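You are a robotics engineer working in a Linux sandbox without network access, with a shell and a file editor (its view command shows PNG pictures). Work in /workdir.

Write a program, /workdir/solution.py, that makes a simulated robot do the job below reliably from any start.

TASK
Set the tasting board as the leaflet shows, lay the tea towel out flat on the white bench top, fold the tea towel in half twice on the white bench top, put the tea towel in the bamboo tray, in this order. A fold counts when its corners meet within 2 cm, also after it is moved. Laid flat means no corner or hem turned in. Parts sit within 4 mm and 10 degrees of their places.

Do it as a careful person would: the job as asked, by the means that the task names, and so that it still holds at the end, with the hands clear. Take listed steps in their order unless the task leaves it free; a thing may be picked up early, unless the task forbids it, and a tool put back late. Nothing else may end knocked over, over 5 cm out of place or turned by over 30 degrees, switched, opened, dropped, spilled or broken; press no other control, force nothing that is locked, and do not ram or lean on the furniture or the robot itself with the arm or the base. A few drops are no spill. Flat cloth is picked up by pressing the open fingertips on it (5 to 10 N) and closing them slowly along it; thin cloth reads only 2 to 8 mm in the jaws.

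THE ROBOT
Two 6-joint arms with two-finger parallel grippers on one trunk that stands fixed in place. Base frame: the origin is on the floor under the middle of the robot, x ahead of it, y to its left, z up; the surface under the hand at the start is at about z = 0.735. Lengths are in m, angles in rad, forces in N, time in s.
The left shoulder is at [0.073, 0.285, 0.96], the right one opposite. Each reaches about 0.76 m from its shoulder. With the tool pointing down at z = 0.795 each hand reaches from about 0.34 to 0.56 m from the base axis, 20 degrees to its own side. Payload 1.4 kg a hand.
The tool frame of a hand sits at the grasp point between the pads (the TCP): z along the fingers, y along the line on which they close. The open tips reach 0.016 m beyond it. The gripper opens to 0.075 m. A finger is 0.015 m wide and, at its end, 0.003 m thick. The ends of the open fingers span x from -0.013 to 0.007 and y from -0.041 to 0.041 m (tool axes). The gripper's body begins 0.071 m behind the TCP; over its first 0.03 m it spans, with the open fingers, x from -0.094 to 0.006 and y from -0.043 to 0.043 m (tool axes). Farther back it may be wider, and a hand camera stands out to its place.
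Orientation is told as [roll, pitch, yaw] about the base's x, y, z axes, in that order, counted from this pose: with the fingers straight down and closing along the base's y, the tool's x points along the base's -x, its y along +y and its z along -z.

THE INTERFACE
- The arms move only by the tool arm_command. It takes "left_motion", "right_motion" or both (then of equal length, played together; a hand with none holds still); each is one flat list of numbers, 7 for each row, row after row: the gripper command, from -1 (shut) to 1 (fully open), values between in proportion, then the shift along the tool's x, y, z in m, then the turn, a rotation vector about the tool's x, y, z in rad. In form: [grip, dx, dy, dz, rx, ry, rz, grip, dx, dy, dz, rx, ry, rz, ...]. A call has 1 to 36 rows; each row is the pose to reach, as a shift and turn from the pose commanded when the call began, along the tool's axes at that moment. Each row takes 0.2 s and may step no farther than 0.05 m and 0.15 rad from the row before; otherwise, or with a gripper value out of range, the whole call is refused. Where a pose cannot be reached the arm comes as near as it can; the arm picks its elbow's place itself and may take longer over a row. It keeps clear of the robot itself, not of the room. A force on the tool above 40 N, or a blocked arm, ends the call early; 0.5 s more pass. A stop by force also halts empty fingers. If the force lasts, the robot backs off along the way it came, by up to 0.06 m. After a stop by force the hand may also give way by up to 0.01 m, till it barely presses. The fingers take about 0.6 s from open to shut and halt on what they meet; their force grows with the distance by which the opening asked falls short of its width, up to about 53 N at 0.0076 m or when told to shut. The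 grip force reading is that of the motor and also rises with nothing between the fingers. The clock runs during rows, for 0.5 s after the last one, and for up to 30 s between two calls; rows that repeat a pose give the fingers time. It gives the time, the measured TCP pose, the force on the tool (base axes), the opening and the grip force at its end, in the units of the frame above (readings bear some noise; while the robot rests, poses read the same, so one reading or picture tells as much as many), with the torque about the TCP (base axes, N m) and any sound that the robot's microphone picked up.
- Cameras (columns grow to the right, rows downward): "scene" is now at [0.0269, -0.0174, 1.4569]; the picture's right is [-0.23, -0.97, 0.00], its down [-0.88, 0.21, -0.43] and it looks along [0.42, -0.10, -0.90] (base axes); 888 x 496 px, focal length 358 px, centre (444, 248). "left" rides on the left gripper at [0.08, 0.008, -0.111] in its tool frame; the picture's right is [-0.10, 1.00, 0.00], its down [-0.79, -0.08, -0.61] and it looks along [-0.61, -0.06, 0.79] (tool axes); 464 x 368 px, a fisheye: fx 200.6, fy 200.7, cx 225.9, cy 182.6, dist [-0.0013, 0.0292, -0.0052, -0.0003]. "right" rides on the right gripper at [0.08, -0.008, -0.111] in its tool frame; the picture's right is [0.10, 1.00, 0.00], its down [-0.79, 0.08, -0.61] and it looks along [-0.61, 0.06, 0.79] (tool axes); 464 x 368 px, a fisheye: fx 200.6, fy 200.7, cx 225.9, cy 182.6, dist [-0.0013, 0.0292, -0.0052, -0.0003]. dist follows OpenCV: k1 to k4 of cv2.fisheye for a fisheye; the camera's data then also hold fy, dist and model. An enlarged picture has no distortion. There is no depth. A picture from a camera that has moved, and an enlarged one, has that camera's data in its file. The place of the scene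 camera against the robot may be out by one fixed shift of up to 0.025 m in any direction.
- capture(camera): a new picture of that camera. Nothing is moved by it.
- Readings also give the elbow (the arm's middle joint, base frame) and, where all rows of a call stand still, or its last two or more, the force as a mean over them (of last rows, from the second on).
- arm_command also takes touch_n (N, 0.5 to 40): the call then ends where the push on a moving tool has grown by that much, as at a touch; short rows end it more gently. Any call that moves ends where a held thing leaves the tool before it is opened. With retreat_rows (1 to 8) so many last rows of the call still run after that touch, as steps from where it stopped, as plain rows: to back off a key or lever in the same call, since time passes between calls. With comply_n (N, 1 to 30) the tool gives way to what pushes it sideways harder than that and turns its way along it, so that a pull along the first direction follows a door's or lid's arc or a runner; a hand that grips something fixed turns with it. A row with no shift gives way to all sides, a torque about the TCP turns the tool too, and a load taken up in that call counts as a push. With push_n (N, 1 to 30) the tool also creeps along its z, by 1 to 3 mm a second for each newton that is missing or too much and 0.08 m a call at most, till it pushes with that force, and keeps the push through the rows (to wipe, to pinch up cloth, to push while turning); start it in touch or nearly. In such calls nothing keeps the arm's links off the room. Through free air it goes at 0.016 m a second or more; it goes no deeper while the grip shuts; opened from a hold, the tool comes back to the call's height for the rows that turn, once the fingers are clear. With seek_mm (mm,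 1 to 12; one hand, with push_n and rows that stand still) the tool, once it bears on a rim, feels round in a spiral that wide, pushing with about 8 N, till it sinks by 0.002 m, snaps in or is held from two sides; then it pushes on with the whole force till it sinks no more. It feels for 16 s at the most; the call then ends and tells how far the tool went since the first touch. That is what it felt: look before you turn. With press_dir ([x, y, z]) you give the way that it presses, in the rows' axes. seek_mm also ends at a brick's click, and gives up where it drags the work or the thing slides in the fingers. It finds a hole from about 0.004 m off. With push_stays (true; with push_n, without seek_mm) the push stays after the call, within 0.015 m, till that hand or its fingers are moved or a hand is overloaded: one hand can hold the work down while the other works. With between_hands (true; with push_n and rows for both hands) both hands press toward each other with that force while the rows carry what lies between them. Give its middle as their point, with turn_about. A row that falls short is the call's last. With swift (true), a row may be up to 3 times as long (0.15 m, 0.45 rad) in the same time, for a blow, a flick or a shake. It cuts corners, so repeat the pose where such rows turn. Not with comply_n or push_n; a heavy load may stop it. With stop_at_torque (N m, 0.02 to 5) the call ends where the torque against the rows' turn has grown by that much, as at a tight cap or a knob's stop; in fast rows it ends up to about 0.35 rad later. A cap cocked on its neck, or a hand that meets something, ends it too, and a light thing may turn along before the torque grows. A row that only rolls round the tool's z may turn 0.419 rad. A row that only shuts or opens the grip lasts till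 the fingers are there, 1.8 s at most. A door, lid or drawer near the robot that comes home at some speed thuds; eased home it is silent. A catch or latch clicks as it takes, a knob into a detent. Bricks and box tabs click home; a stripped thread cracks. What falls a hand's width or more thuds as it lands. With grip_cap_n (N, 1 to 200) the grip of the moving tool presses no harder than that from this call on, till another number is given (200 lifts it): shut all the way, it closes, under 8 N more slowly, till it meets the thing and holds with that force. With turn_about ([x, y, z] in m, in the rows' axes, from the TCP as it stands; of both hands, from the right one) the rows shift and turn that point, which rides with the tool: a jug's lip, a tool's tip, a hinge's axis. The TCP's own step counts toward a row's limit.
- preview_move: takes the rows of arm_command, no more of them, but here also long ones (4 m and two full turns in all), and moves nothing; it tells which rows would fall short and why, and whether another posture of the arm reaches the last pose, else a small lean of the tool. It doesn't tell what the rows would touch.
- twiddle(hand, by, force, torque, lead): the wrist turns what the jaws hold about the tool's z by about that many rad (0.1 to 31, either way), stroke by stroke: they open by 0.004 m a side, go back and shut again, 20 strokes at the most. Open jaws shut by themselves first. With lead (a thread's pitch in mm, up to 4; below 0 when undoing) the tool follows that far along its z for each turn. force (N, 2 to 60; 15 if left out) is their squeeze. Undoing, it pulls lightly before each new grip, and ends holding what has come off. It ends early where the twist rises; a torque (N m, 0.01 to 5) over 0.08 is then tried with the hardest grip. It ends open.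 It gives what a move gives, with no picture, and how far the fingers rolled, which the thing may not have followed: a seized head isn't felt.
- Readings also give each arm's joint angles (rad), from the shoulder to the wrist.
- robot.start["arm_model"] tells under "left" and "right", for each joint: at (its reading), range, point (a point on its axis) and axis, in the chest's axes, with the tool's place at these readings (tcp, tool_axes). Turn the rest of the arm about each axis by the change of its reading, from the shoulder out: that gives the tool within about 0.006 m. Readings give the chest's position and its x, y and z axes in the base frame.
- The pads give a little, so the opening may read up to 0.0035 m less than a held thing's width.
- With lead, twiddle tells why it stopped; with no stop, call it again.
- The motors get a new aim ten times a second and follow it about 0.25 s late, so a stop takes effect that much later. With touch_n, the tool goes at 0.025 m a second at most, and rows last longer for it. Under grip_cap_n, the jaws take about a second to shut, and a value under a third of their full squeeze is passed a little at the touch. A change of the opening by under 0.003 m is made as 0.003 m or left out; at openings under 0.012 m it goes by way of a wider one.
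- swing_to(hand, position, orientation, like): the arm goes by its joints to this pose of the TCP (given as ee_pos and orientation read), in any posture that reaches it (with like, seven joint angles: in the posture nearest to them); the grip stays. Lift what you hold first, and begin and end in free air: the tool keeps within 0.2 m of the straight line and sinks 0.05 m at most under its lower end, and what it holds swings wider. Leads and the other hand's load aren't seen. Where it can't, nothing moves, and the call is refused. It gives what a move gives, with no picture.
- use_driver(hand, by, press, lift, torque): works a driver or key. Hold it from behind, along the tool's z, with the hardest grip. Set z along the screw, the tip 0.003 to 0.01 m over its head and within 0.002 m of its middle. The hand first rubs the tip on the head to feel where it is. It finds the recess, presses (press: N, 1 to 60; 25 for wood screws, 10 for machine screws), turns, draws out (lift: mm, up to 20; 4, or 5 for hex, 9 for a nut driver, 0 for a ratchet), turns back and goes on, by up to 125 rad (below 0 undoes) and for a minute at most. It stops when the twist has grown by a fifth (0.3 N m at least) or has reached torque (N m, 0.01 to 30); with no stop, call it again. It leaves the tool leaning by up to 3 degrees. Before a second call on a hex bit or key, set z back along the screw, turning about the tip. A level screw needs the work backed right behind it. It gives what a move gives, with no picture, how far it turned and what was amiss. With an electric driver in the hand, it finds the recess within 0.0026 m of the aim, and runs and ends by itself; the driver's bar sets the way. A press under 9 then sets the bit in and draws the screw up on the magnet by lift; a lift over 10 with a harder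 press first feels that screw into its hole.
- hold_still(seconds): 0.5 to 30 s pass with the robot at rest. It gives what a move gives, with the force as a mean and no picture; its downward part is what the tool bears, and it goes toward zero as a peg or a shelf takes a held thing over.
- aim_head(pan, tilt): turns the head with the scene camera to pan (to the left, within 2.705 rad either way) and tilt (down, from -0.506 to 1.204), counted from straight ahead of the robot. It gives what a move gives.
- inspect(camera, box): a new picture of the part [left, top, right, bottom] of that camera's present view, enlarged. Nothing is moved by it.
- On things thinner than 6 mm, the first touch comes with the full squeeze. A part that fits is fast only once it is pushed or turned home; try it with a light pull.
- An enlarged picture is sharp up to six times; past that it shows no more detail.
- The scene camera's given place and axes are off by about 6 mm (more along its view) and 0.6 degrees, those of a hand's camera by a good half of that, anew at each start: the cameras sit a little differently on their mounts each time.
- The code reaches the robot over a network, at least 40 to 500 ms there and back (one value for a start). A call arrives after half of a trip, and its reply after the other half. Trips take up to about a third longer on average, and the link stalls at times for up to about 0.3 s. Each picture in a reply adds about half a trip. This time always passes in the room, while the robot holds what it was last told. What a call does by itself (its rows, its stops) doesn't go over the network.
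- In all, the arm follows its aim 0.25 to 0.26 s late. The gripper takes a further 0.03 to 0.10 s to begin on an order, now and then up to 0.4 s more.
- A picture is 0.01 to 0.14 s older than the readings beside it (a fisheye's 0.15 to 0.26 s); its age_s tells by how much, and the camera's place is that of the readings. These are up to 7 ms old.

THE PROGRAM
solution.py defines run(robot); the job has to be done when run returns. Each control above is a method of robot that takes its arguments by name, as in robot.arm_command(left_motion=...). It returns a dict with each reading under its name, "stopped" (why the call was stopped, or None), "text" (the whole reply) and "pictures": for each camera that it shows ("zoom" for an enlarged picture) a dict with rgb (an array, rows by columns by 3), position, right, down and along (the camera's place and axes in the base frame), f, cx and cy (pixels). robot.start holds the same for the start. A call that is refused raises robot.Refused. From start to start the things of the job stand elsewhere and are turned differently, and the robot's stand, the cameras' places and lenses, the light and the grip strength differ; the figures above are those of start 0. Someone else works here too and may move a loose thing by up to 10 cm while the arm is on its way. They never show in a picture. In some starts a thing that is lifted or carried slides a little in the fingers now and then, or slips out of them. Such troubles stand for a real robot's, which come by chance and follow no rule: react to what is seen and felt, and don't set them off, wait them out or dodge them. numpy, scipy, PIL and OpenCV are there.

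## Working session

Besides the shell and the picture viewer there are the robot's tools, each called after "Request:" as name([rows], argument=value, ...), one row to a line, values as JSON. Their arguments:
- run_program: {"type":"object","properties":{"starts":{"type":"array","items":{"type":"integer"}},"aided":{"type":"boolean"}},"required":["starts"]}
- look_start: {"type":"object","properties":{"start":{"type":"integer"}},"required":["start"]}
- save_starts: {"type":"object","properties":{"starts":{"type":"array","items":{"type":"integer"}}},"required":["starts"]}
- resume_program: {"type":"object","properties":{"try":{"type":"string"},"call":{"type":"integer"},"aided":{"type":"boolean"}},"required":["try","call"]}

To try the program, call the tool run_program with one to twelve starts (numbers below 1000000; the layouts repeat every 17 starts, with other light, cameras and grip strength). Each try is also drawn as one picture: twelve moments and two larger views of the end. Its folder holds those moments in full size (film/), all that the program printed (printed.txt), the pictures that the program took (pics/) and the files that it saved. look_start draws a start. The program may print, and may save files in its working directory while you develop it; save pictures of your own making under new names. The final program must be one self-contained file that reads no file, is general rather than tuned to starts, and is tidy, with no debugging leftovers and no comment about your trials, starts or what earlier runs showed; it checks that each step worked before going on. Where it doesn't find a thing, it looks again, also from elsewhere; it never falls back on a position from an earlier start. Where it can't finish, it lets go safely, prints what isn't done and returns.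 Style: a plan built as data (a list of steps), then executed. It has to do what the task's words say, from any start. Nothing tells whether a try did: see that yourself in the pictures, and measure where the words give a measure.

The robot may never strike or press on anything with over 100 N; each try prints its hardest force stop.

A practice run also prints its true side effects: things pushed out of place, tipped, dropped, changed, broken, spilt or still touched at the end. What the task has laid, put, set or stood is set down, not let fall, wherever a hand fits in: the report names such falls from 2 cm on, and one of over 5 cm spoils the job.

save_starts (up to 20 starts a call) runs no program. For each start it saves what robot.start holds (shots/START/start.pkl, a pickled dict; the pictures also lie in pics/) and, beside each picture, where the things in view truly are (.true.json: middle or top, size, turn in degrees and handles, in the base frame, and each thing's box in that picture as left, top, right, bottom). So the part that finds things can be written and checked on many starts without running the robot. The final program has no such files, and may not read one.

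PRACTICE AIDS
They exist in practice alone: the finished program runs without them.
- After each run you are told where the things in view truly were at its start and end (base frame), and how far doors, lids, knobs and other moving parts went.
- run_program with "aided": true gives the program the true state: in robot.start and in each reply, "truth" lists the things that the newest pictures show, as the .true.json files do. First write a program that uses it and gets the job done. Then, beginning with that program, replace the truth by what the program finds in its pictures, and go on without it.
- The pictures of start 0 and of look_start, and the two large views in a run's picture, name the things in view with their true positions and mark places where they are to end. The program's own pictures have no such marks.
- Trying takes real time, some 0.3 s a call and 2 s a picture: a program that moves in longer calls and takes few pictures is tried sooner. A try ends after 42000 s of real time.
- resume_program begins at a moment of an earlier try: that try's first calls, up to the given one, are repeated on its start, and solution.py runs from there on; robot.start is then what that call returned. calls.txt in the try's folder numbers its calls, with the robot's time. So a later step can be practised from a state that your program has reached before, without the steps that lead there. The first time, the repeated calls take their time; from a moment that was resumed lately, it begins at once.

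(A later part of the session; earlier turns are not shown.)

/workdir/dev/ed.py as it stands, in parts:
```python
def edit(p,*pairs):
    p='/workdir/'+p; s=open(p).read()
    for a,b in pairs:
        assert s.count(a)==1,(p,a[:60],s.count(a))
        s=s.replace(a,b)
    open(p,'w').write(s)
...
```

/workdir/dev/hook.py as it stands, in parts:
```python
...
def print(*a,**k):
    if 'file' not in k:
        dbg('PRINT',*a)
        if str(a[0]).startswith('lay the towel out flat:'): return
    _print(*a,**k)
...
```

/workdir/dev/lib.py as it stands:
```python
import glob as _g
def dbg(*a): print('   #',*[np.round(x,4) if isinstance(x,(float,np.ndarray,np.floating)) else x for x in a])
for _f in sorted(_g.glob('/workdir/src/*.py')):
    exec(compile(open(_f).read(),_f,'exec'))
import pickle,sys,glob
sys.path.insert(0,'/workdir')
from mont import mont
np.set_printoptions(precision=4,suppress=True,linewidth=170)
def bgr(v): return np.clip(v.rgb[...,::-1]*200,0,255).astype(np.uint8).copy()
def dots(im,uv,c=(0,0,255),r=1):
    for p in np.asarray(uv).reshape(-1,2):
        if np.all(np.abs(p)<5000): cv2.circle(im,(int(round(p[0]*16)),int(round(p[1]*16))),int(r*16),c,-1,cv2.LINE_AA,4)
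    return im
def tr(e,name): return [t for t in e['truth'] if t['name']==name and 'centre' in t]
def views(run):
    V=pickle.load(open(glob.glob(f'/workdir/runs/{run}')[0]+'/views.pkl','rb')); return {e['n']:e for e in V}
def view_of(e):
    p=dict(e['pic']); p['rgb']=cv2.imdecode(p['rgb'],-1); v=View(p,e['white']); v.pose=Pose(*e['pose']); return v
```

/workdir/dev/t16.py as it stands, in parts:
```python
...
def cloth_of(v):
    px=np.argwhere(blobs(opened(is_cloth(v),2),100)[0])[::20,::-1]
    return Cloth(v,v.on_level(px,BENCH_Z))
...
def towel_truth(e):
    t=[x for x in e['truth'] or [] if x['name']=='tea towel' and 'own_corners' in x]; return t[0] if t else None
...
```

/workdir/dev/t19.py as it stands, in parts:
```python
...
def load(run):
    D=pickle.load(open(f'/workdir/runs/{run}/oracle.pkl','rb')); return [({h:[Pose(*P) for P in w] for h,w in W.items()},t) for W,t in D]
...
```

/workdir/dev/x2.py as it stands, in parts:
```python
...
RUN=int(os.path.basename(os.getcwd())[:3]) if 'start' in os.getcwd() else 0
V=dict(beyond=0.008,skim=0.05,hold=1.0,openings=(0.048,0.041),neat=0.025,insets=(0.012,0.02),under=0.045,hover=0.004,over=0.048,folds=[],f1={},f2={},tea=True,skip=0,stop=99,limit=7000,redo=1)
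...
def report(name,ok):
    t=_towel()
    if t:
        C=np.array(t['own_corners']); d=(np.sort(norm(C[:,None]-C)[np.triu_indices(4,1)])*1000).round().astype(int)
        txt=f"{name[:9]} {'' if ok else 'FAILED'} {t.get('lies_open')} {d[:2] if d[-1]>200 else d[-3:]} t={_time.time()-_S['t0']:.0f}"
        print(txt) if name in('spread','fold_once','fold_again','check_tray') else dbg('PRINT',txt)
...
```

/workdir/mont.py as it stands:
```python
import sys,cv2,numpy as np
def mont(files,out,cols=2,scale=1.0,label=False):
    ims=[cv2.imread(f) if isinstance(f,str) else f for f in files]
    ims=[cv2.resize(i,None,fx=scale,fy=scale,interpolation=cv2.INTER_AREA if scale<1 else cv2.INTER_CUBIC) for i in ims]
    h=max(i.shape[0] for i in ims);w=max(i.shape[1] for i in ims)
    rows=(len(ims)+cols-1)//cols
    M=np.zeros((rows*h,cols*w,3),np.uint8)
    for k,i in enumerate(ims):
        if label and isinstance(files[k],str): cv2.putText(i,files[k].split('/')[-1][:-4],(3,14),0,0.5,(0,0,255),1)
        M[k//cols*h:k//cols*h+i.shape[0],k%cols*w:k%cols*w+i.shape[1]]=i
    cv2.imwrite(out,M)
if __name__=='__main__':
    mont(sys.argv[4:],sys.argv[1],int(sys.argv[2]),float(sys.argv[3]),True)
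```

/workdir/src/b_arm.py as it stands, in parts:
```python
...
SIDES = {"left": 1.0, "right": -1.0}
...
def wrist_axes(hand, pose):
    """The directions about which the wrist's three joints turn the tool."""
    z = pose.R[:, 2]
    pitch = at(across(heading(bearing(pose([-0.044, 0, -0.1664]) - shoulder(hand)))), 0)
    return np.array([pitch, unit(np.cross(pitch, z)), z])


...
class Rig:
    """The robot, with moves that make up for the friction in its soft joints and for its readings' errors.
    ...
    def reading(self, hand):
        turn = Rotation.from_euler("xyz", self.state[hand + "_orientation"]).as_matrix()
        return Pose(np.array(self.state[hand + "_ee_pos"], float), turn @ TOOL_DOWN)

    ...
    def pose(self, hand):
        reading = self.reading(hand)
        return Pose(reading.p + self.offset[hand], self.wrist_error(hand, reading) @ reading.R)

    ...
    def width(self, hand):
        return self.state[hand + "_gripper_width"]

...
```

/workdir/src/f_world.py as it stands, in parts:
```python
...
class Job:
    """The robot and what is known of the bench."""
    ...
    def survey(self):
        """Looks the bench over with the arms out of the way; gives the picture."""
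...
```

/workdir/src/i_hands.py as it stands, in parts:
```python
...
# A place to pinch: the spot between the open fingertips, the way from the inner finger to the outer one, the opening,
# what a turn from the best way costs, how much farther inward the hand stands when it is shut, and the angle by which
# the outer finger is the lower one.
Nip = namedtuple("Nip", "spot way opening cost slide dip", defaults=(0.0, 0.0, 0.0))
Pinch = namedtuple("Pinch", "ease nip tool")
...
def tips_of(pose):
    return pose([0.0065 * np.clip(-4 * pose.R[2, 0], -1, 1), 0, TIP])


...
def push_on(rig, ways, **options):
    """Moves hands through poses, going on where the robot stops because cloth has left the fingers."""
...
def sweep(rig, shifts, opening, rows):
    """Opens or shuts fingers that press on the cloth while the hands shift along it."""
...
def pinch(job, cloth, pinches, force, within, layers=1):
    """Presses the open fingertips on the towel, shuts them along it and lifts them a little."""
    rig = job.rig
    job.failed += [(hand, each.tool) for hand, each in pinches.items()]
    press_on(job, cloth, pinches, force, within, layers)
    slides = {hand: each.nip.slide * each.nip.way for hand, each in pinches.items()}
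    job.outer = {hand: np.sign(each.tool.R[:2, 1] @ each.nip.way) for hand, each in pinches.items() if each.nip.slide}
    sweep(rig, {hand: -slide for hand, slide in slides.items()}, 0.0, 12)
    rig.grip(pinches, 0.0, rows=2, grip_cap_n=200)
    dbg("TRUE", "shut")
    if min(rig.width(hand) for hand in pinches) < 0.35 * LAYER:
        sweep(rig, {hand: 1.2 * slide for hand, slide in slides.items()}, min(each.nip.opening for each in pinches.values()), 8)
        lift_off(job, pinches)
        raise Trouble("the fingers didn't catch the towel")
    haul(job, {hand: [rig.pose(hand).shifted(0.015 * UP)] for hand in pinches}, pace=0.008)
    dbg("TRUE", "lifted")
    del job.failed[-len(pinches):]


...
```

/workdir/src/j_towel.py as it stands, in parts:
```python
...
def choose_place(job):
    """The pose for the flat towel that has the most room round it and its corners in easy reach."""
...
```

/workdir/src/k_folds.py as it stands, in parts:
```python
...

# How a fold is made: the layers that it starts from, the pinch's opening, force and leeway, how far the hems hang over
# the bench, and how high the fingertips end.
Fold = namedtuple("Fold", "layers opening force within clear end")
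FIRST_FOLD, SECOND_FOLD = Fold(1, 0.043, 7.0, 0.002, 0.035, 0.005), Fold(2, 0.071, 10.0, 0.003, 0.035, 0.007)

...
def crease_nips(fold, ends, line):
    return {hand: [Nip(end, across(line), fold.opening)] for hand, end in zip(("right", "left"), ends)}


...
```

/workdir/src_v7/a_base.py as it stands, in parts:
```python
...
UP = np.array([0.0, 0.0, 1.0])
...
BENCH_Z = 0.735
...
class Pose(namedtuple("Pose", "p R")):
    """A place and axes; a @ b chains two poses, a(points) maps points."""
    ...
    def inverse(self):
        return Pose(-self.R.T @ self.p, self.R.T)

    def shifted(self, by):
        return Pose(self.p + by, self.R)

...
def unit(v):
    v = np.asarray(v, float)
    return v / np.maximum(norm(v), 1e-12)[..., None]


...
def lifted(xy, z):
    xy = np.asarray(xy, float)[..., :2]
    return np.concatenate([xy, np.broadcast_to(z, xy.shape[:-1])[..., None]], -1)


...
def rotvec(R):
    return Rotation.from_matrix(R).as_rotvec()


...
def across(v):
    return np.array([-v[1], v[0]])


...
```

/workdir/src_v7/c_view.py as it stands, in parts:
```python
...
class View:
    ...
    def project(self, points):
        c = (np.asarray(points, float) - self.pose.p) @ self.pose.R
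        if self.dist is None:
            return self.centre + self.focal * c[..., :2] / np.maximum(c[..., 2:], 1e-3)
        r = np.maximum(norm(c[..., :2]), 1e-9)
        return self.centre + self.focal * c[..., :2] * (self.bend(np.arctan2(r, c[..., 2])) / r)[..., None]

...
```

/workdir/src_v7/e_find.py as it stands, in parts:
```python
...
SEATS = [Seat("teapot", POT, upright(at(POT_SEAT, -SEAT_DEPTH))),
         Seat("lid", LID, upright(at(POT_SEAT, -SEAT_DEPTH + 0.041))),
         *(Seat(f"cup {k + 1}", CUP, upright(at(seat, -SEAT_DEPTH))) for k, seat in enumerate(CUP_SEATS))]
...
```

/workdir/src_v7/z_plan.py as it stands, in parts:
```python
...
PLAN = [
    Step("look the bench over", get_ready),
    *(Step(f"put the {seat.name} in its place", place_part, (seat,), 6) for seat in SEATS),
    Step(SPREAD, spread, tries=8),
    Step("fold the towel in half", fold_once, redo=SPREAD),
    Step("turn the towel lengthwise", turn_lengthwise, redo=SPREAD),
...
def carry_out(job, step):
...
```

```bash
cd /workdir; sed -n 1,60p src/c_view.py; cat dev/x7.py; cat dev/ed.py; grep -n " 95[4-6]\.[0-9] s" runs/037_start217/calls.txt | head; grep -n "STEP fold the towel in half$" runs/037_start208/dbg.txt runs/037_start214/dbg.txt;  cat src/d_space.py
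```

```text
# ---------------------------------------------------------------- pictures

class View:
    """A picture with its camera's data and white-balanced colour measures."""

    def __init__(self, picture, white=None, shift=(0, 0, 0)):
        self.rgb = np.asarray(picture["rgb"], np.float32)
        axes = np.array([picture["right"], picture["down"], picture["along"]], float).T
        self.pose = Pose(np.array(picture["position"], float) + axes @ shift, Rotation.from_matrix(axes).as_matrix())
        self.focal = np.array([picture["f"], picture.get("fy", picture["f"])])
        self.centre = np.array([picture["cx"], picture["cy"]]) - 0.5
        self.dist = picture.get("dist") if picture.get("model") == "fisheye" else None
        self.size = np.array(self.rgb.shape[1::-1])
        self.white = self.bench_colour() if white is None else white
        self.rgb /= self.white
        r, g, b = np.moveaxis(self.rgb, -1, 0)
        total = r + g + b + 0.08
        self.light = total / 3
        self.warm = (r - b) / total
        self.red = np.minimum(1.25 * (r + b) - 2.5 * g, 1.5 * (r - g)) / total
        self.green = (g - r) / total
        self.glaze = np.maximum(self.green, 0)
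        off_hue = cv2.blur(g - b, (3, 3))
        self.teal = (g - r - np.maximum(3 * off_hue, -off_hue)) / total

    def bench_colour(self):
        """The colour of the bright, nearly grey part of the picture."""
        px = cv2.blur(self.rgb, (3, 3))[::3, ::3].reshape(-1, 3)
        top, low = px.max(1), px.min(1)
        px = px[(low > 0.74 * top) & (top > 90) & (top < 250)]
        if len(px) < 50:
            return np.full(3, 200.0, np.float32)
        total = px.sum(1)
        level = np.percentile(total, 70)
        bright = px[total >= np.percentile(total, 40)]
        return (np.median(bright / bright.sum(1, keepdims=True), 0) * level).astype(np.float32)

    def project(self, points):
        c = (np.asarray(points, float) - self.pose.p) @ self.pose.R
        if self.dist is None:
            return self.centre + self.focal * c[..., :2] / np.maximum(c[..., 2:], 1e-3)
        r = np.maximum(norm(c[..., :2]), 1e-9)
        return self.centre + self.focal * c[..., :2] * (self.bend(np.arctan2(r, c[..., 2])) / r)[..., None]

    def bend(self, t):
        return t * (1 + sum(k * t ** (2 * i + 2) for i, k in enumerate(self.dist)))

    def rays(self, pixels):
        xy = (np.asarray(pixels, float) - self.centre) / self.focal
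        if self.dist is not None:
            r = np.maximum(norm(xy), 1e-9)
            t = r
            for _ in range(6):
                t = t - (self.bend(t) - r) * 0.9
            return lifted(xy * (np.sin(t) / r)[..., None], np.cos(t)) @ self.pose.R.T
        return unit(lifted(xy, 1.0)) @ self.pose.R.T

    def on_level(self, pixels, z):
        d = self.rays(pixels)
        return self.pose.p + d * ((z - self.pose.p[2]) / np.minimum(d[..., 2:], -1e-3))
def main(robot):
    job=Job(robot); get_ready(job); job.place=choose_place(job)
    for hand in SIDES: tune(job,hand)
    def show(tag):
        cloth=look_at_towel(job); sq=cloth.square(job.place.yaw); gaps=cloth.gaps(sq); t=_towel()
        print(tag,t['lies_open'],*[f"{g.size*1e3:.0f}/{g.cut*1e3:.0f}" for g in gaps],[[round(x*1000) for x in c] for c in t['own_corners']]); return cloth,sq,gaps
    def irons():
        cloth,sq,gaps=show('before')
        for g in gaps[:4]:
            if g.size>0.009: iron(job,cloth,g)
    irons(); V.update(hold=20,beyond=0.012); irons()
    for act,side in ((turn_over,None),(lay_out,FAR_SIDE)):
        cloth=look_at_towel(job); act(job,cloth,*hem_pinches(job,cloth,cloth.square(job.place.yaw,side)))
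    V.update(hold=1,beyond=0.008); irons(); show('end')
def edit(p,*pairs):
    p='/workdir/'+p; s=open(p).read()
    for a,b in pairs:
        assert s.count(a)==1,(p,a[:60],s.count(a))
        s=s.replace(a,b)
    open(p,'w').write(s)
def cut(p,a,b,new=''):
    p='/workdir/'+p; s=open(p).read(); i=s.index(a); j=s.index(b,i) if b else len(s); open(p,'w').write(s[:i]+new+s[j:])
685:685 955.9 s arm_command
686:686 956.2 s capture
687:687 956.7 s inspect
runs/037_start208/dbg.txt:344: 502  498.9 STEP fold the towel in half
runs/037_start214/dbg.txt:471: 711  903.9 STEP fold the towel in half
# ---------------------------------------------------------------- room for the hands

# An upright block from the bench to its top, with its corners rounded by a radius that adds to its size.
Block = namedtuple("Block", "pose half radius top")
ROBOT_BLOCKS = [Block(upright([-0.04, 0, 0]), np.array([0.2, 0.425]), 0.0, 0.85),
                *(Block(upright(shoulder(hand)), np.zeros(2), 0.08, 1.05) for hand in SIDES)]


def hand_balls(opening):
    """Balls (x, y, z, radius) in the tool's axes that stand for the fingers, the gripper and its camera."""
    balls = [(x, side * (opening / 2 + 0.002 + 0.06 * back), TIP - 0.003 - back, 0.003 + 0.06 * back)
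             for side in (-1, 1) for back in (0.0, 0.01, 0.02, 0.032, 0.044, 0.056)
             for x in np.linspace(0.003, -0.005 - back, 2 + int(back / 0.012))]
    balls += [(x, side * (opening / 2 + 0.004), -0.047, 0.009) for side in (-1, 1) for x in (-0.072, -0.087)]
    balls += [(x, y, -0.085, 0.016) for x in (-0.08, -0.044, -0.008) for y in (-0.03, 0.0, 0.03)]
    balls += [(-0.044, 0, -0.125, 0.04), (-0.044, 0, -0.175, 0.05), (0.08, 0, -0.111, 0.018), (0.035, 0, -0.135, 0.012)]
    return np.array(balls)


def robot_mask(rig, view):
    """The part of a picture that the robot's base, arms and hands take up."""
    cube = np.array(list(itertools.product((-1, 1), repeat=3)))
    clouds = [cube * [0.165, 0.43, 0.05] + [0, 0, 0.8]]
    for hand in SIDES:
        tool, joints, _ = arm_at(hand, joints_for(hand, rig.reading(hand)))
        links = [*joints[1:5], tool([-0.044, 0, -0.09])]
        clouds += [np.concatenate([a + 0.045 * cube, b + 0.045 * cube]) for a, b in zip(links, links[1:])]
        clouds += [tool(ball[:3] + ball[3] * cube) for ball in hand_balls(rig.width(hand))]
    return view.covered(clouds, 2)


class Room:
    """Blocks to keep clear of."""

    def __init__(self, blocks):
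        self.blocks = list(blocks)
        self.middles = np.array([block.pose.p[:2] for block in self.blocks]).reshape(-1, 1, 2)
        self.axes = np.array([block.pose.R[:2, :2] for block in self.blocks]).reshape(-1, 2, 2)
        self.halves = np.array([block.half for block in self.blocks]).reshape(-1, 1, 2)
        self.radii, self.tops = np.array([block[2:] for block in self.blocks]).reshape(-1, 2).T[..., None]

    def distance(self, points):
        outside = np.abs((points[:, :2] - self.middles) @ self.axes) - self.halves
        beside = norm(np.maximum(outside, 0)) + np.minimum(outside.max(-1), 0) - self.radii
        return np.maximum(beside, points[:, 2] - self.tops).min(0, initial=1.0)

    def gap(self, tool, balls):
        """The least distance of balls that ride on the tool."""
        return (self.distance(tool(balls[:, :3])) - balls[:, 3]).min()


def arms_gap(poses, balls):
    """How much room to spare the two hands, and the forearms behind them, leave each other in these poses."""
    gaps = []
    for cloud, margin in ((balls, 0.02), (HULL, 0.014)):
        left, right = (poses[hand](cloud[:, :3]) for hand in SIDES)
        gaps.append((norm(left[:, None] - right) - cloud[:, 3:] - cloud[:, 3]).min() - margin)
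    left, right = (np.linspace(*arm_at(hand, joints_for(hand, poses[hand]))[1][[2, 4]], 7) for hand in SIDES)
    return min(*gaps, norm(left[:, None] - right).min() - 0.13)


def facing_out(hand, point):
    """The heading from a shoulder to a point."""
    return bearing(np.asarray(point)[:2] - shoulder(hand)[:2])


def tool_yaw(pose):
    return wrap(bearing(pose.R[:, 1]) - np.pi / 2)


def drawn_in(rig, hand, pose, least=0.2):
    """The pose, brought toward the shoulder, or else away from the robot, as far as it takes for the arm to reach it."""
    out = at(heading(facing_out(hand, pose.p)), 0)
    shifts = [*np.outer(np.arange(0, 0.2, 0.005), -out), *np.outer(np.arange(0.01, 0.1, 0.01), [1, 0, 0]),
              *np.outer(np.arange(0.02, 0.2, 0.02), out)]
    return next((pose.shifted(by) for by in shifts if rig.slack(hand, pose.shifted(by)) > least), pose)


def way_round(rig, hand, a, b):
    """Poses from a to b round the shoulder, with the wrist turning the way that it can."""
    ends = []
    for pose in (a, b):
        out = facing_out(hand, pose.p)
        ends.append([out, norm((pose.p - shoulder(hand))[:2]), wrap(tool_yaw(pose) - out), pose.p[2]])
    ends = np.array(ends)
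    tilts = [Pose(np.zeros(3), rot(-UP * tool_yaw(pose)) @ pose.R) for pose in (a, b)]
    count = max(2, math.ceil(norm(b.p - a.p) / 0.028), math.ceil(norm(rotvec(a.R.T @ b.R)) / 0.1),
                math.ceil(abs(ends[1, 2] - ends[0, 2]) / 0.2))
    way = []
    for share in np.arange(1, count) / count:
        out, radius, turn, z = ends[0] + share * (ends[1] - ends[0])
        place = at(shoulder(hand)[:2] + radius * heading(out), z)
        way.append(drawn_in(rig, hand, Pose(place, rot(UP * (out + turn)) @ tilts[0].toward(tilts[1], share).R), 0.05))
    return way + [b]


def way_over(rig, hand, b, balls, room, spare=0.014):
    """The lowest way that rises from where the hand is, keeps clear of the room and ends straight over b."""
    a = rig.pose(hand)
    for z in np.arange(max(a.p[2], b.p[2]), max(a.p[2], b.p[2]) + 0.2, 0.005):
        up, over = (drawn_in(rig, hand, pose.at_height(z), 0.02) for pose in (a, b))
        way = way_round(rig, hand, up, over)
        ends = min(room.gap(up, balls), room.gap(over, balls), spare)
        if ends > 0.4 * spare and all(room.gap(pose, balls) >= ends - 0.001 for pose in way):
            break
    return [up, *way]
```

```bash
cd /workdir/dev; python3 - <<'E'
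from ed import *
edit('src/i_hands.py',
('''# what a turn from the best way costs, how much farther inward the hand stands when it is shut, and the angle by which
# the outer finger is the lower one.
Nip = namedtuple("Nip", "spot way opening cost slide dip", defaults=(0.0, 0.0, 0.0))''',
'''# what a turn from the best way costs, how much farther inward the hand stands when it is shut, the angle by which the
# outer finger is the lower one, and the opening at which the fingers stop pressing.
Nip = namedtuple("Nip", "spot way opening cost slide dip gathered", defaults=(0.0, 0.0, 0.0, 0.0))'''),
('''    sweep(rig, {hand: -slide for hand, slide in slides.items()}, 0.0, 12)
''','''    gathered = min(each.nip.gathered for each in pinches.values())
    sweep(rig, {hand: -slide for hand, slide in slides.items()}, gathered, 8 if gathered else 12)
    if gathered:
        dbg("TRUE", "gathered")
        push_on(rig, {hand: [rig.pose(hand).shifted(V["rise"] * UP)] for hand in pinches}, pace=0.004)
        sweep(rig, {hand: np.zeros(2) for hand in pinches}, 0.0, 3)
'''))
edit('src/k_folds.py',
('''the pinch's opening, force and leeway, how far the hems hang over
# the bench, and how high the fingertips end.
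Fold = namedtuple("Fold", "layers opening force within clear end")
FIRST_FOLD, SECOND_FOLD = Fold(1, 0.043, 7.0, 0.002, 0.035, 0.005), Fold(2, 0.071, 10.0, 0.003, 0.035, 0.007)''',
'''the pinch's opening before and after gathering, its force and its
# leeway, how far the hems hang over the bench, and how high the fingertips end.
Fold = namedtuple("Fold", "layers opening gathered force within clear end")
FIRST_FOLD, SECOND_FOLD = Fold(1, 0.043, 0.019, 7.0, 0.002, 0.035, 0.005), Fold(2, 0.071, 0.023, 10.0, 0.003, 0.035, 0.007)'''),
('[Nip(end, across(line), fold.opening)]','[Nip(end + V["aside"] * across(line), across(line), fold.opening, gathered=fold.gathered)]'))
edit('dev/x2.py',('V=dict(','V=dict(rise=0.007,aside=0.0,'))
E
cat > keep.py <<'E'
"""keep.py RUN n : saves the rig's calibration at that moment"""
from lib import *
run,n=sys.argv[1],int(sys.argv[2]); W=pickle.load(open(f'/workdir/runs/{run}/views.pkl','rb')); W=[e for e in W if e['n']<=n]
class R: pass
def rig_of(e):
    r=R(); r.start=e['state']; return Rig(r)
e=W[-1]; rig=rig_of(e); out=dict(offset={},twist={},shift={})
for h in SIDES:
    tool,rd=Pose(*e['tools'][h]),rig.reading(h)
    out['offset'][h]=tool.p-rd.p; out['twist'][h]=np.linalg.solve(wrist_axes(h,rd).T,rotvec(tool.R@rd.R.T))
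    v=[x for x in W if x['cam']==h][-1]; raw=rig_of(v).reading(h)@Pose(*v['tools'][h]).inverse()@Pose(*v['pose'])
    out['shift'][h]=raw.R.T@(raw.p-v['pic']['position'])
print(out); pickle.dump(out,open(f'/workdir/dev/keep_{run}.pkl','wb'))
E
python3 keep.py 037_start208 597; python3 keep.py 037_start217 659
cat > x8.py <<'E'
def restore():
    K=_pickle.load(open(f'/workdir/dev/keep_{V["src"]}.pkl','rb')); return K
def sums(i0):
    M=_S.get('marks',[])[i0:]; g={m['tag']:m for m in M}
    if 'pressed' in g and 'shut' in g and 'hung' in g and 'out' in g:
        p=g['pressed']; T=Pose(*p['tools']['left']); u=unit(T.R[:2,1]); s=np.sign((p['C'][:,:2]-T.p[:2])@u)
        f=lambda a:np.round(a*1000).astype(int).tolist()
        return f"from{f(np.abs((p['C'][:,:2]-T.p[:2])@u)*s)} in{f(-s*((g['shut']['C']-p['C'])[:,:2]@u))} w{[round(w*1e3,1) for w in g['shut']['w'].values()]} tip{[round((tips_of(Pose(*t))[2]-BENCH_Z)*1e3) for t in g['shut']['tools'].values()]} z{f(g['hung']['C'][:,2]-BENCH_Z)}"
    return ''
def main(robot):
    job=Job(robot); K=restore(); rig=job.rig
    rig.offset.update(K['offset']); rig.twist.update(K['twist']); rig.camera_shift.update(K['shift']); job.tuned=set(SIDES); job.sighted=set(SIDES)
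    Job.loose_parts=lambda s,v:[]
    job.survey(); job.placed={x.name:x.place for x in SEATS}; job.place=choose_place(job); job.folds=[np.array(f,float) for f in V['folds']]
    for step in PLAN[V['skip']:V['stop']+1]:
        dbg('STEP',step.name); i0=len(_S.get('marks',[]))
        try: ok=carry_out(job,step)
        except TimeUp: print('time up'); break
        report(step.action.__name__,ok); s=sums(i0)
        if s: print('  ',s)
        if not ok: break
E
cat > variants.py <<'E'
V.update(src='037_start208',folds=[[0,1]],skip=9,stop=9)
VARIANTS={('run',39):{},('run',40):dict(aside=0.004),('run',41):dict(aside=-0.004),('run',42):dict(f2=dict(force=7.0,gathered=0.027))}
E
python3 build.py x2.py x8.py
```

```text
{'offset': {'left': array([ 0.0031, -0.0078,  0.0018]), 'right': array([0.0049, 0.0023, 0.0032])}, 'twist': {'left': array([-0.035 , -0.0211,  0.0049]), 'right': array([-0.0615, -0.0326, -0.0218])}, 'shift': {'left': array([0.0015, 0.0004, 0.0029]), 'right': array([ 0.0039, -0.0015,  0.0081])}}
{'offset': {'left': array([-0.0009,  0.0194, -0.0019]), 'right': array([0.0064, 0.0003, 0.0044])}, 'twist': {'left': array([ 0.0465,  0.0458, -0.0704]), 'right': array([ 0.0622,  0.0353, -0.0128])}, 'shift': {'left': array([ 0.0052, -0.0012,  0.0001]), 'right': array([-0.0036, -0.002 , -0.0031])}}
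2747 lines
```

Request:
resume_program(try="037_start208", call=610, aided=true)

```text
start 208: the program ran to its end; ended at 715 s after 66 calls; force stops 0; side effects: none; picture: runs/039_start208/film.png
truly, at the start (base frame, m): tasting board middle [0.51, -0.305, 0.743], turned -103.0 degrees; clay teapot middle [0.367, -0.268, 0.759], turned -95.0 degrees; teapot lid middle [0.352, -0.449, 0.748], turned -165.0 degrees; tasting cup middle [0.278, -0.165, 0.752], turned 171.0 degrees; tasting cup middle [0.276, -0.255, 0.752], turned -40.0 degrees; tasting cup middle [0.267, -0.462, 0.752], turned -27.0 degrees; tea towel middle [0.461, -0.006, 0.75], its own corners [[0.495, 0.115, 0.736], [0.422, 0.025, 0.736], [0.474, -0.104, 0.736], [0.529, 0.009, 0.736]], 31% lying open; white bench top top [0.57, -0.01, 0.735], turned -90.0 degrees; bamboo tray top [0.41, 0.325, 0.739], turned -90.0 degrees; bamboo tray middle [0.41, 0.325, 0.746], turned -90.0 degrees
truly, at the end (base frame, m): tasting board middle [0.51, -0.305, 0.743], turned -103.0 degrees; clay teapot middle [0.546, -0.315, 0.769], turned -103.0 degrees; teapot lid middle [0.547, -0.313, 0.799], turned -38.0 degrees; tasting cup middle [0.473, -0.296, 0.762], turned -141.0 degrees; tasting cup middle [0.487, -0.231, 0.762], turned -41.0 degrees; tasting cup middle [0.457, -0.361, 0.762], turned -39.0 degrees; tea towel middle [0.441, -0.027, 0.74], its own corners [[0.52, -0.104, 0.737], [0.519, -0.098, 0.736], [0.481, -0.109, 0.737], [0.452, -0.112, 0.738]], 30% lying open; white bench top top [0.57, -0.01, 0.735], turned -90.0 degrees; bamboo tray top [0.41, 0.325, 0.739], turned -90.0 degrees; bamboo tray middle [0.41, 0.325, 0.746], turned -90.0 degrees
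fold_agai  0.3 [40 68 68] t=1129
   from[133, 130, -159, -153] in[27, 26, 22, 25] w[3.6, 3.1] tip[13, 13] z[3, 3, 38, 60]
real 1129 clock 714.7 calls 65
```

```bash
cd /workdir/runs; cut -c1-250 039_start208/dbg.txt | head -60
```

```text
   2  636.9 survey [ 0.514 -0.309  0.751] -102.1727 ['cup 1', 'cup 2', 'cup 3']
   2  636.9 STEP fold the towel in half again
   4  636.9 survey [ 0.514 -0.309  0.751] -102.1662 ['teapot', 'lid', 'cup 1', 'cup 2', 'cup 3']
   5  636.9 TRUE look 0.51 0.749 [[580, -53, 737], [576, -47, 736], [289, -59, 736], [295, -59, 738]]
   5  636.9 FOLDED 1 [0.301 0.148 0.296 0.143] [0.149 0.302 0.149 0.302] [0.001 0.003 0.003 0.002] 0.5146
   5  636.9 PREVIEW ok
   5  636.9 crease pinches ('right', [0.434, -0.041], [-0.01, 0.72, -0.7], 1.59, np.float64(0.45)) ('left', [0.432, 0.074], [0.01, -0.58, -0.81], -1.55, 0.73)
   5  636.9 lay plan 0.8346 [ 0.415 -0.01   0.742] [-1. -0. -0.] -0.0197
   9  649.5 cloth seen right [ 3.916  7.396 -6.561] [ 1.448 -0.051  0.741] 0.7027
  11  650.7 cloth seen left [-2.586 -8.094  1.415] [ 0.755 -1.01  -0.924] 0.7079
  15  654.8 cloth seen right [ 2.554 -3.119  0.414] [0.5   0.345 0.31 ] 0.4818
  15  654.8 hover right [ 3.623  1.228 14.128]
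  18  657.8 cloth seen right [ 1.73   0.382 -0.287] [0.28  0.122 0.428] 0.4615
  18  657.8 hover right [ 0.674 -1.026 11.656]
  21  660.8 cloth seen right [-11.224  -7.551  -0.247] [ 1.427 -0.166 -0.578] 0.5323
  21  660.8 pressed right -0.9565 [12.369  4.848  0.17 ] [0.4, 0.6, 11.4]
  24  663.9 cloth seen right [-5.541 -1.057  1.256] [1.109 0.715 0.58 ] 0.5948
  24  663.9 hover right [5.792 0.816 9.383]
  27  666.9 cloth seen right [-1.615 -1.113  0.372] [-0.062 -0.109 -0.1  ] 0.5904
  27  666.9 hover right [ 1.171  1.192 10.411]
  30  669.6 cloth seen right [-13.35   -4.919  -0.844] [-1.325 -1.162 -1.026] 0.539
  30  669.6 pressed right 1.5887 [8.371 1.351 0.649] [-1.6, -0.5, 11.4]
  33  672.8 cloth seen right [ 1.276 -1.596  2.521] [ 1.09   1.045 -0.231] 0.5784
  33  672.8 hover right [-1.122  1.044  7.4  ]
  36  675.8 cloth seen right [-10.5    -2.412  -0.607] [-1.163 -1.084 -1.036] 0.5431
  36  675.8 pressed right 2.2002 [-2.422 -2.219  0.372] [0.1, -1.1, 11.0]
  39  678.7 cloth seen left [-11.651  -4.281   0.06 ] [-0.409 -0.596 -1.742] 0.6431
  39  678.7 hover left [15.613  7.051 11.79 ]
  42  681.7 cloth seen left [-2.671 -0.777 -0.586] [ 0.058 -0.091 -0.043] 0.6797
  42  681.7 hover left [ 5.323  2.36  10.861]
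  45  684.6 cloth seen left [ 0.146 -0.458 -0.426] [-0.041 -0.089  0.004] 0.698
  45  684.6 hover left [ 1.22   2.099 10.79 ]
  48  687.9 cloth seen left [0.39  3.522 0.246] [0.701 0.79  0.835] 0.4821
  48  687.9 pressed left 1.2104 [-0.645 -0.311 -0.299] [-1.2, 0.3, 10.5]
  48  687.9 TRUE pressed 0.5 0.748 [[565, -66, 738], [562, -60, 736], [273, -59, 736], [279, -59, 738]] ('l', [431, 73, 737], 71.7) ('r', [432, -43, 737], 69.5)
  49  692.3 TRUE gathered 0.44 0.764 [[542, -66, 738], [540, -61, 736], [296, -62, 736], [301, -62, 738]] ('l', [427, 72, 736], 22.8) ('r', [431, -42, 737], 22.8)
  52  696.1 TRUE shut 0.42 0.771 [[538, -71, 738], [536, -66, 736], [295, -51, 736], [304, -55, 738]] ('l', [434, 71, 748], 3.6) ('r', [433, -44, 748], 3.1)
  53  697.0 TRUE lifted 0.4 0.792 [[538, -71, 738], [536, -66, 736], [308, -56, 736], [319, -60, 738]] ('l', [439, 72, 766], 3.6) ('r', [441, -43, 769], 3.1)
  58  701.3 TRUE hung [0, 0] 0.07 0.91 [[413, -58, 738], [413, -49, 738], [394, -63, 773], [393, -70, 795]] ('l', [437, 74, 883], 3.6) ('r', [440, -40, 887], 3.1)
  60  705.7 TRUE ready 0.08 0.908 [[600, -82, 739], [600, -74, 737], [577, -92, 772], [576, -99, 795]] ('l', [615, 48, 881], 3.6) ('r', [620, -67, 889], 3.1)
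  61  708.5 TRUE laid [[0.5, 0.72, -0.49], [0.57, -0.59, -0.57]] 0.28 0.769 [[519, -104, 737], [518, -98, 736], [479, -109, 737], [450, -112, 738]] ('l', [417, 44, 743], 3.6) ('r', [418, -68, 744], 3.1)
  63  711.2 TRUE opened 0.28 0.781 [[520, -104, 737], [519, -98, 736], [481, -109, 737], [452, -112, 738]] ('l', [428, 42, 751], 13.8) ('r', [433, -66, 757], 14.5)
  64  712.7 TRUE out 0.3 0.752 [[520, -104, 737], [519, -98, 736], [481, -109, 737], [452, -112, 738]] ('l', [389, 45, 759], 13.8) ('r', [393, -68, 769], 14.5)
  65  714.7 PRINT fold_agai  0.3 [40 68 68] t=1129
  65  714.7 PRINT    from[133, 130, -159, -153] in[27, 26, 22, 25] w[3.6, 3.1] tip[13, 13] z[3, 3, 38, 60]
```

```bash
cd /workdir/dev; cat > t49.py <<'E'
from t16 import *
run,h,a,b=sys.argv[1],sys.argv[2],int(sys.argv[3]),int(sys.argv[4])
W=views(run)
class R: pass
for n,e in W.items():
    if a<=n<=b and e['cam']==h:
        r=R(); r.start=e['state']; rd=Rig(r).reading(h); T=Pose(*e['tools'][h]); t=towel_truth(e)
        print(n,'read tips',(tips_of(rd)*1e3).round(1),'roll %.1f'%np.degrees(rd.R[2,1]),'| believed',(tips_of(T)*1e3).round(1),'roll %.1f'%np.degrees(T.R[2,1]),'F',e['state'][h+'_contact_force'],(np.array(t['own_corners'])[[0,3],:2]*1e3).round().astype(int).tolist() if t else '')
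E
python3 t49.py 039_start208 right 0 40; python3 t49.py 037_start208 right 597 616;  python3 t49.py 039_start208 left 0 50; sed -n '/^ 597 /,/^ 616 /p' ../runs/037_start208/dbg.txt | grep "cloth seen"; sed -n '/^def fit_pose/,$p' ../src/c_view.py
```

```text
9 read tips [436.6 -44.2 774.9] roll 2.6 | believed [442.3 -41.  778.4] roll -0.7 F [-3.5, -1.6, 0.6] [[580, -53], [295, -59]]
15 read tips [439.3 -39.9 741.2] roll 2.9 | believed [441.  -42.9 751.4] roll -0.4 F [-0.6, 0.2, 1.4] [[580, -53], [295, -59]]
18 read tips [438.  -41.7 738.5] roll 3.6 | believed [437.  -41.5 748.3] roll -0.1 F [-0.2, 0.3, 1.1] [[580, -53], [295, -59]]
21 read tips [438.4 -43.9 727.7] roll 3.5 | believed [435.7 -44.1 736.9] roll -0.4 F [0.4, 0.6, 11.4] [[579, -53], [295, -59]]
24 read tips [420.5 -51.4 738.2] roll 3.6 | believed [428.9 -43.9 747.5] roll -0.1 F [-1.1, -0.2, 1.5] [[570, -60], [285, -58]]
27 read tips [413.9 -51.8 739.7] roll 4.4 | believed [427.7 -43.1 747.8] roll 0.0 F [0.1, 0.6, 1.2] [[570, -60], [285, -58]]
30 read tips [413.6 -54.  727.8] roll 4.0 | believed [429.  -44.2 737. ] roll -0.2 F [-1.6, -0.5, 11.4] [[570, -60], [285, -58]]
33 read tips [395.8 -59.6 737. ] roll 3.1 | believed [424.6 -44.7 747. ] roll -0.0 F [-1.1, 0.4, 1.0] [[565, -66], [279, -58]]
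36 read tips [393.8 -61.8 727.3] roll 3.4 | believed [421.2 -45.2 736.8] roll -0.7 F [0.1, -1.1, 11.0] [[565, -66], [279, -58]]
601 read tips [429.2 -43.9 768.3] roll 3.7 | believed [434.8 -40.7 771.8] roll 0.3 F [-3.1, -0.9, 1.5] [[580, -53], [295, -59]]
607 read tips [434.2 -38.9 736.9] roll 3.7 | believed [434.9 -41.2 746.6] roll 0.1 F [0.1, 0.7, 0.4] [[580, -53], [295, -59]]
610 read tips [434.2 -40.7 727.8] roll 3.5 | believed [435. -43. 737.] roll -0.0 F [-1.3, 0.2, 11.6] [[579, -53], [295, -59]]
11 read tips [434.8  81.9 772.9] roll -2.4 | believed [438.6  74.2 774.7] roll 0.1 F [-3.0, 1.3, 0.5] [[580, -53], [295, -59]]
39 read tips [429.3  75.4 748.8] roll -1.5 | believed [436.2  76.4 748.9] roll -0.0 F [-0.1, -0.4, 1.3] [[565, -66], [279, -58]]
42 read tips [416.4  69.6 747.4] roll -0.7 | believed [434.9  75.3 747.3] roll 0.2 F [0.1, -0.4, 1.8] [[565, -66], [279, -58]]
45 read tips [412.3  68.9 746.9] roll -1.1 | believed [433.4  75.4 747.4] roll -0.3 F [-0.2, -0.2, -0.4] [[565, -66], [279, -58]]
48 read tips [410.9  69.8 734.9] roll -1.4 | believed [431.8  76.7 737. ] roll -0.8 F [-1.2, 0.3, 10.5] [[565, -66], [279, -59]]
 601  647.6 cloth seen right [ 4.649  6.352 -6.145] [1.202 0.191 0.634] 0.652
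 603  648.8 cloth seen left [ 1.284 -8.95   0.687] [ 0.523 -0.262 -2.021] 0.678
 607  653.0 cloth seen right [ 1.464 -5.324  0.724] [0.254 0.016 0.195] 0.4449
 610  656.0 cloth seen right [-12.071 -15.509   1.058] [0.536 0.257 0.704] 0.3619
 613  659.0 cloth seen left [ 0.516  1.666 -0.068] [-0.307  0.017 -0.27 ] 0.6392
 616  662.2 cloth seen left [-0.764 -0.51   0.033] [ 0.35   0.042 -0.185] 0.504
def fit_pose(views, edges_of, guess, slack, reaches, hidden=None, near=0.0005):
    """Moves a thing's pose till its edges lie on those in the pictures.

    slack: how far the guess may be out (shift along, then turn about the base's axes).
    reaches: how far to look for the edges in each round. share: the part of them that came near."""
    slack = np.maximum(np.asarray(slack, float), 1e-7)
    hidden = hidden or [None] * len(views)
    x, share = np.zeros(6), 0.0

    def moved(x):
        return Pose(guess.p + x[:3], rot(x[3:]) @ guess.R)

    for reach in reaches:
        pose = moved(x)
        found = [(view, *find_edge(view, pose, edge, reach, mask))
                 for view, mask in zip(views, hidden) for edge in edges_of(pose.inverse()(view.pose.p), reach)]
        if sum(len(f[1]) for f in found) < 10:
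            return Fit(pose, 0.0)

        def misses(x):
            pose = moved(x)
            return np.concatenate([np.sum((view.project(pose(points)) - pixels) * normals, 1)
                                   * norm(pose(points) - view.pose.p) / view.focal[0]
                                   for view, points, normals, pixels, _ in found])

        noise = max(0.00012, reach / 12)
        for width in (4, 2, 1, 1):
            miss = misses(x)
            slope = np.stack([(misses(x + 1e-5 * e) - miss) / 1e-5 for e in np.eye(6)], 1)
            weight = 0.2 / (1 + (miss / (2 * width * noise)) ** 2) ** 2 / noise ** 2
            x = x - np.linalg.solve(slope.T @ (slope * weight[:, None]) + np.diag(slack ** -2),
                                    slope.T @ (weight * miss) + x / slack ** 2)
        close = max(near, 0.7 * norm(guess.p - views[0].pose.p) / views[0].focal[0])
        share = np.sum(np.abs(misses(x)) < close) / max(sum(f[4] for f in found), 20)
    return Fit(moved(x), min(share, 1.0))
```

```bash
cd /workdir/dev; cat > ov.py <<'E'
"""ov.py RUN look_n n,n,.. : hand views with the towel's outline"""
from t16 import *
run=sys.argv[1]; W=views(run); c=cloth_of(view_of(W[int(sys.argv[2])])); ims=[]
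for n in map(int,sys.argv[3].split(',')):
    v=view_of(W[n]); im=cv2.resize(bgr(v),None,fx=1.5,fy=1.5,interpolation=cv2.INTER_CUBIC); dots(im,(v.project(lifted(c.line[::4],BENCH_Z+.002))+.5)*1.5-.5,r=0.8); cv2.putText(im,str(n),(5,20),0,.7,(0,0,255),2); ims.append(im)
while len(ims)%2: ims.append(ims[0]*0)
cv2.imwrite('/workdir/pics/a.png',np.vstack([np.hstack(ims[i:i+2]) for i in range(0,len(ims),2)]))
E
python3 ov.py 039_start208 5 9,18,21,45; sed -n '/^def find_edge/,/^def fit_pose/p' ../src/c_view.py
```

```text
def find_edge(view, pose, edge, reach, hidden):
    """Looks across an edge for its place in the picture: (points, pixel normals, pixels, number in view)."""
    points = pose(edge.points)
    uv = view.project(points)
    tangent = view.project(points + 1e-4 * edge.along @ pose.R.T) - uv
    normal = unit(tangent[:, ::-1] * [1, -1])
    outward = view.project(points + 1e-4 * edge.outward @ pose.R.T) - uv
    normal *= np.where(np.sum(normal * outward, 1) < 0, -1, 1)[:, None]
    scale = view.focal[0] / norm(pose.p - view.pose.p)
    span = max(reach * scale, 2.0)
    pace = max(0.5, span / 24)
    blur = max(0.8, span / 10, 0.00016 * scale) / pace
    pad = int(3 * blur) + 1
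    offsets = np.arange(-int(span / pace) - pad, int(span / pace) + pad + 1) * pace
    lines = uv[:, None] + offsets[None, :, None] * normal[:, None]
    image = getattr(view, edge.measure.lstrip("-")) * (-1 if edge.measure[0] == "-" else 1)
    profile = sum(sample(image, lines + side * unit(tangent)[:, None]) for side in (-1.2, 0, 1.2)) / 3
    fall = -ndimage.gaussian_filter1d(profile, blur, axis=1, order=1) * blur * 2.5
    usable = view.shows(lines)
    if hidden is not None:
        usable &= sample(hidden, lines) < 0.01
    usable = ndimage.minimum_filter1d(usable, 2 * pad - 1, axis=1)
    peak = (fall >= np.roll(fall, 1, 1)) & (fall > np.roll(fall, -1, 1)) & usable & (np.abs(offsets) <= span)
    score = np.where(peak & (fall > edge.fall), fall * (1 - 0.5 * (offsets / span) ** 2), 0)
    rows = np.flatnonzero(score.max(1) > 0)
    k = score.argmax(1)[rows]
    before, best, after = fall[rows, k - 1], fall[rows, k], fall[rows, k + 1]
    offset = offsets[k] + pace * 0.5 * (before - after) / np.minimum(before - 2 * best + after, -1e-9)
    in_view = usable[:, len(offsets) // 2].sum()
    return edge.points[rows], normal[rows], uv[rows] + offset[:, None] * normal[rows], in_view


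def fit_pose(views, edges_of, guess, slack, reaches, hidden=None, near=0.0005):
```

View /workdir/pics/a.png

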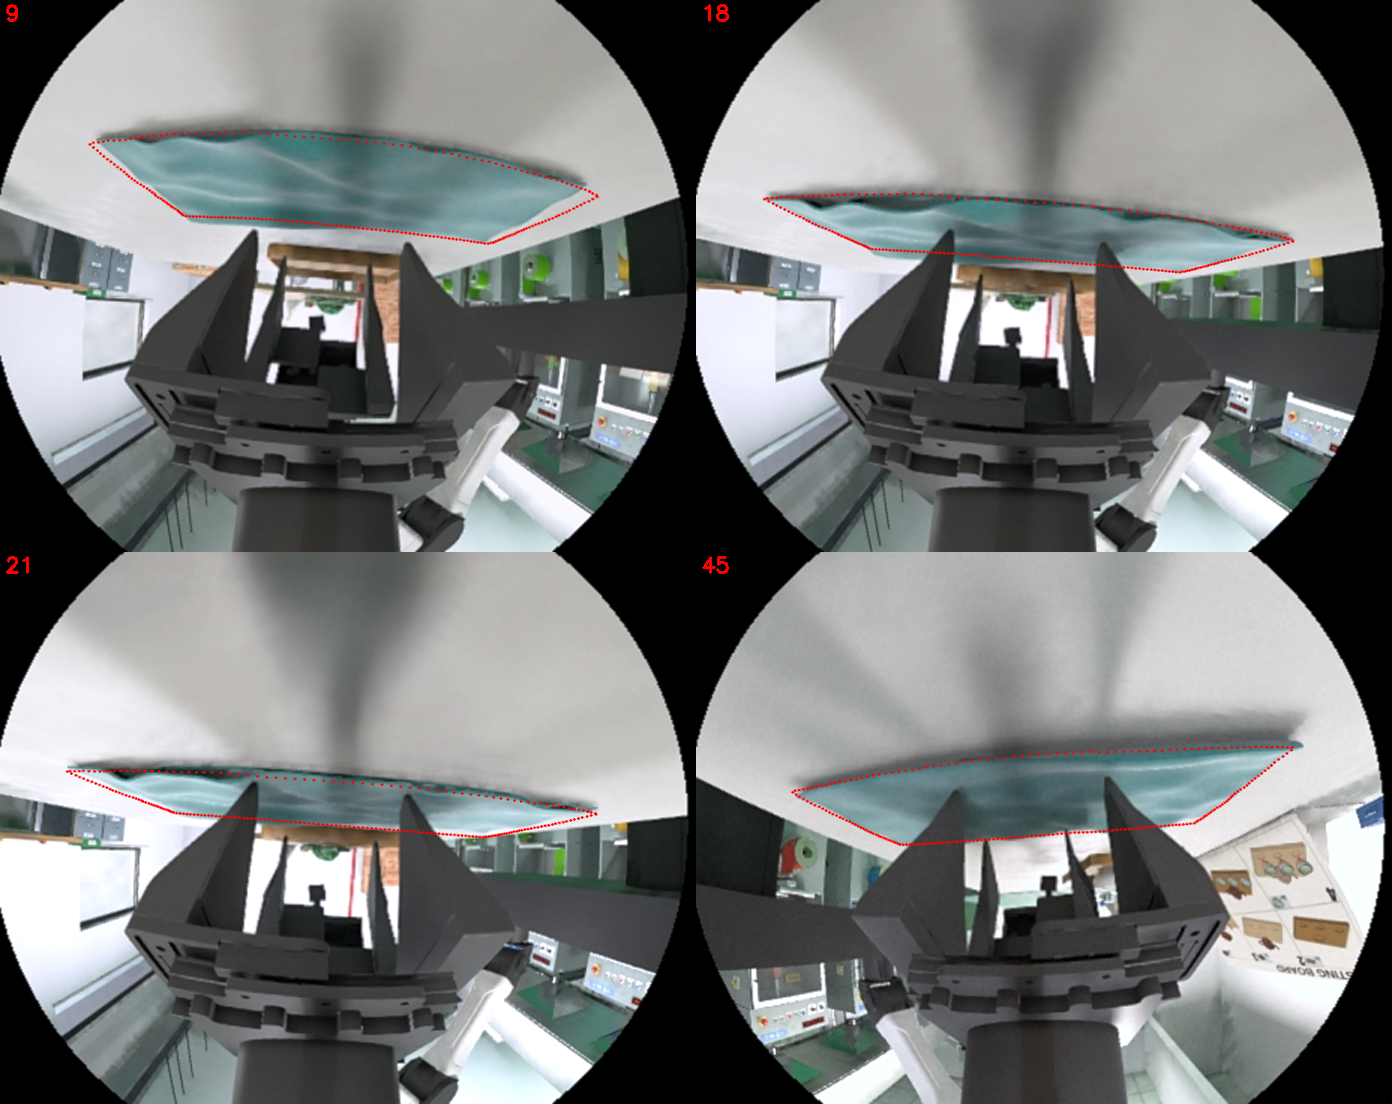

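```bash
cd /workdir/dev; cat > kc.py <<'E'
"""kc.py RUN a b : readings and aims round calls"""
from lib import *
K=pickle.load(open(f'/workdir/runs/{sys.argv[1]}/calls.pkl','rb'))
class R: pass
for i,c in enumerate(K):
    if int(sys.argv[2])<=c['n']<=int(sys.argv[3]):
        r=R(); r.start=c['st']; rig=Rig(r); s=''
        for h in SIDES:
            rd=rig.reading(h); A=Pose(*K[i+1]['aim'][h]) if i+1<len(K) else rd
            s+=f" | {h[0]}{'*' if h+'_motion' in c['k'] else ' '} {(tips_of(rd)*1e3).round(1).tolist()} aim {((tips_of(A)-tips_of(rd))*1e3).round().astype(int).tolist()} roll {np.degrees(rd.R[2,1]):.1f} w {rig.width(h)*1e3:.1f} F {c['st'][h+'_contact_force']}"
        print(c['n'],c['st']['clock'],s)
E
python3 kc.py 039_start208 46 54
```

```text
46 686.9  | l* [410.9, 69.9, 734.9] aim [-35, 22, -35] roll -1.4 w 71.7 F [-2.1, 0.9, 11.2] | r  [393.7, -61.6, 727.3] aim [-36, -24, -38] roll 3.4 w 69.5 F [1.4, 0.1, 9.5]
49 692.3  | l* [406.8, 68.5, 734.5] aim [-31, 23, -35] roll -2.3 w 22.8 F [-1.3, 0.7, 11.0] | r* [393.3, -60.6, 727.2] aim [-36, -25, -38] roll 3.3 w 22.8 F [0.4, -0.1, 9.1]
50 693.4  | l* [411.6, 68.5, 743.8] aim [1, -2, 5] roll -2.7 w 22.8 F [1.2, -0.4, -2.4] | r* [393.0, -61.6, 736.4] aim [-2, -1, 1] roll 4.0 w 23.0 F [0.0, -0.5, -1.8]
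51 695.1  | l* [413.1, 68.0, 746.4] aim [0, -1, 3] roll -2.3 w 3.6 F [-0.9, 0.2, -0.9] | r* [394.7, -62.7, 737.9] aim [-3, 0, -1] roll 3.4 w 3.1 F [0.2, 1.5, -0.1]
52 696.1  | l* [413.2, 68.0, 746.6] aim [-1, -1, 3] roll -2.3 w 3.6 F [-0.8, 0.1, -1.0] | r* [394.8, -62.7, 738.0] aim [-3, 0, -1] roll 3.4 w 3.1 F [0.5, 0.6, -0.2]
53 697.0  | l* [418.9, 68.5, 764.0] aim [0, -2, 6] roll -2.6 w 3.6 F [0.7, -0.2, -1.9] | r* [402.8, -62.3, 759.0] aim [-2, 1, 2] roll 2.9 w 3.1 F [-1.7, 0.0, -0.9]
54 699.0  | l* [416.7, 70.5, 881.0] aim [-3, -2, 5] roll -1.6 w 3.6 F [0.6, -0.7, -3.1] | r* [402.3, -59.1, 876.5] aim [-4, 1, 1] roll 2.9 w 3.1 F [-0.9, 0.1, -1.4]
```

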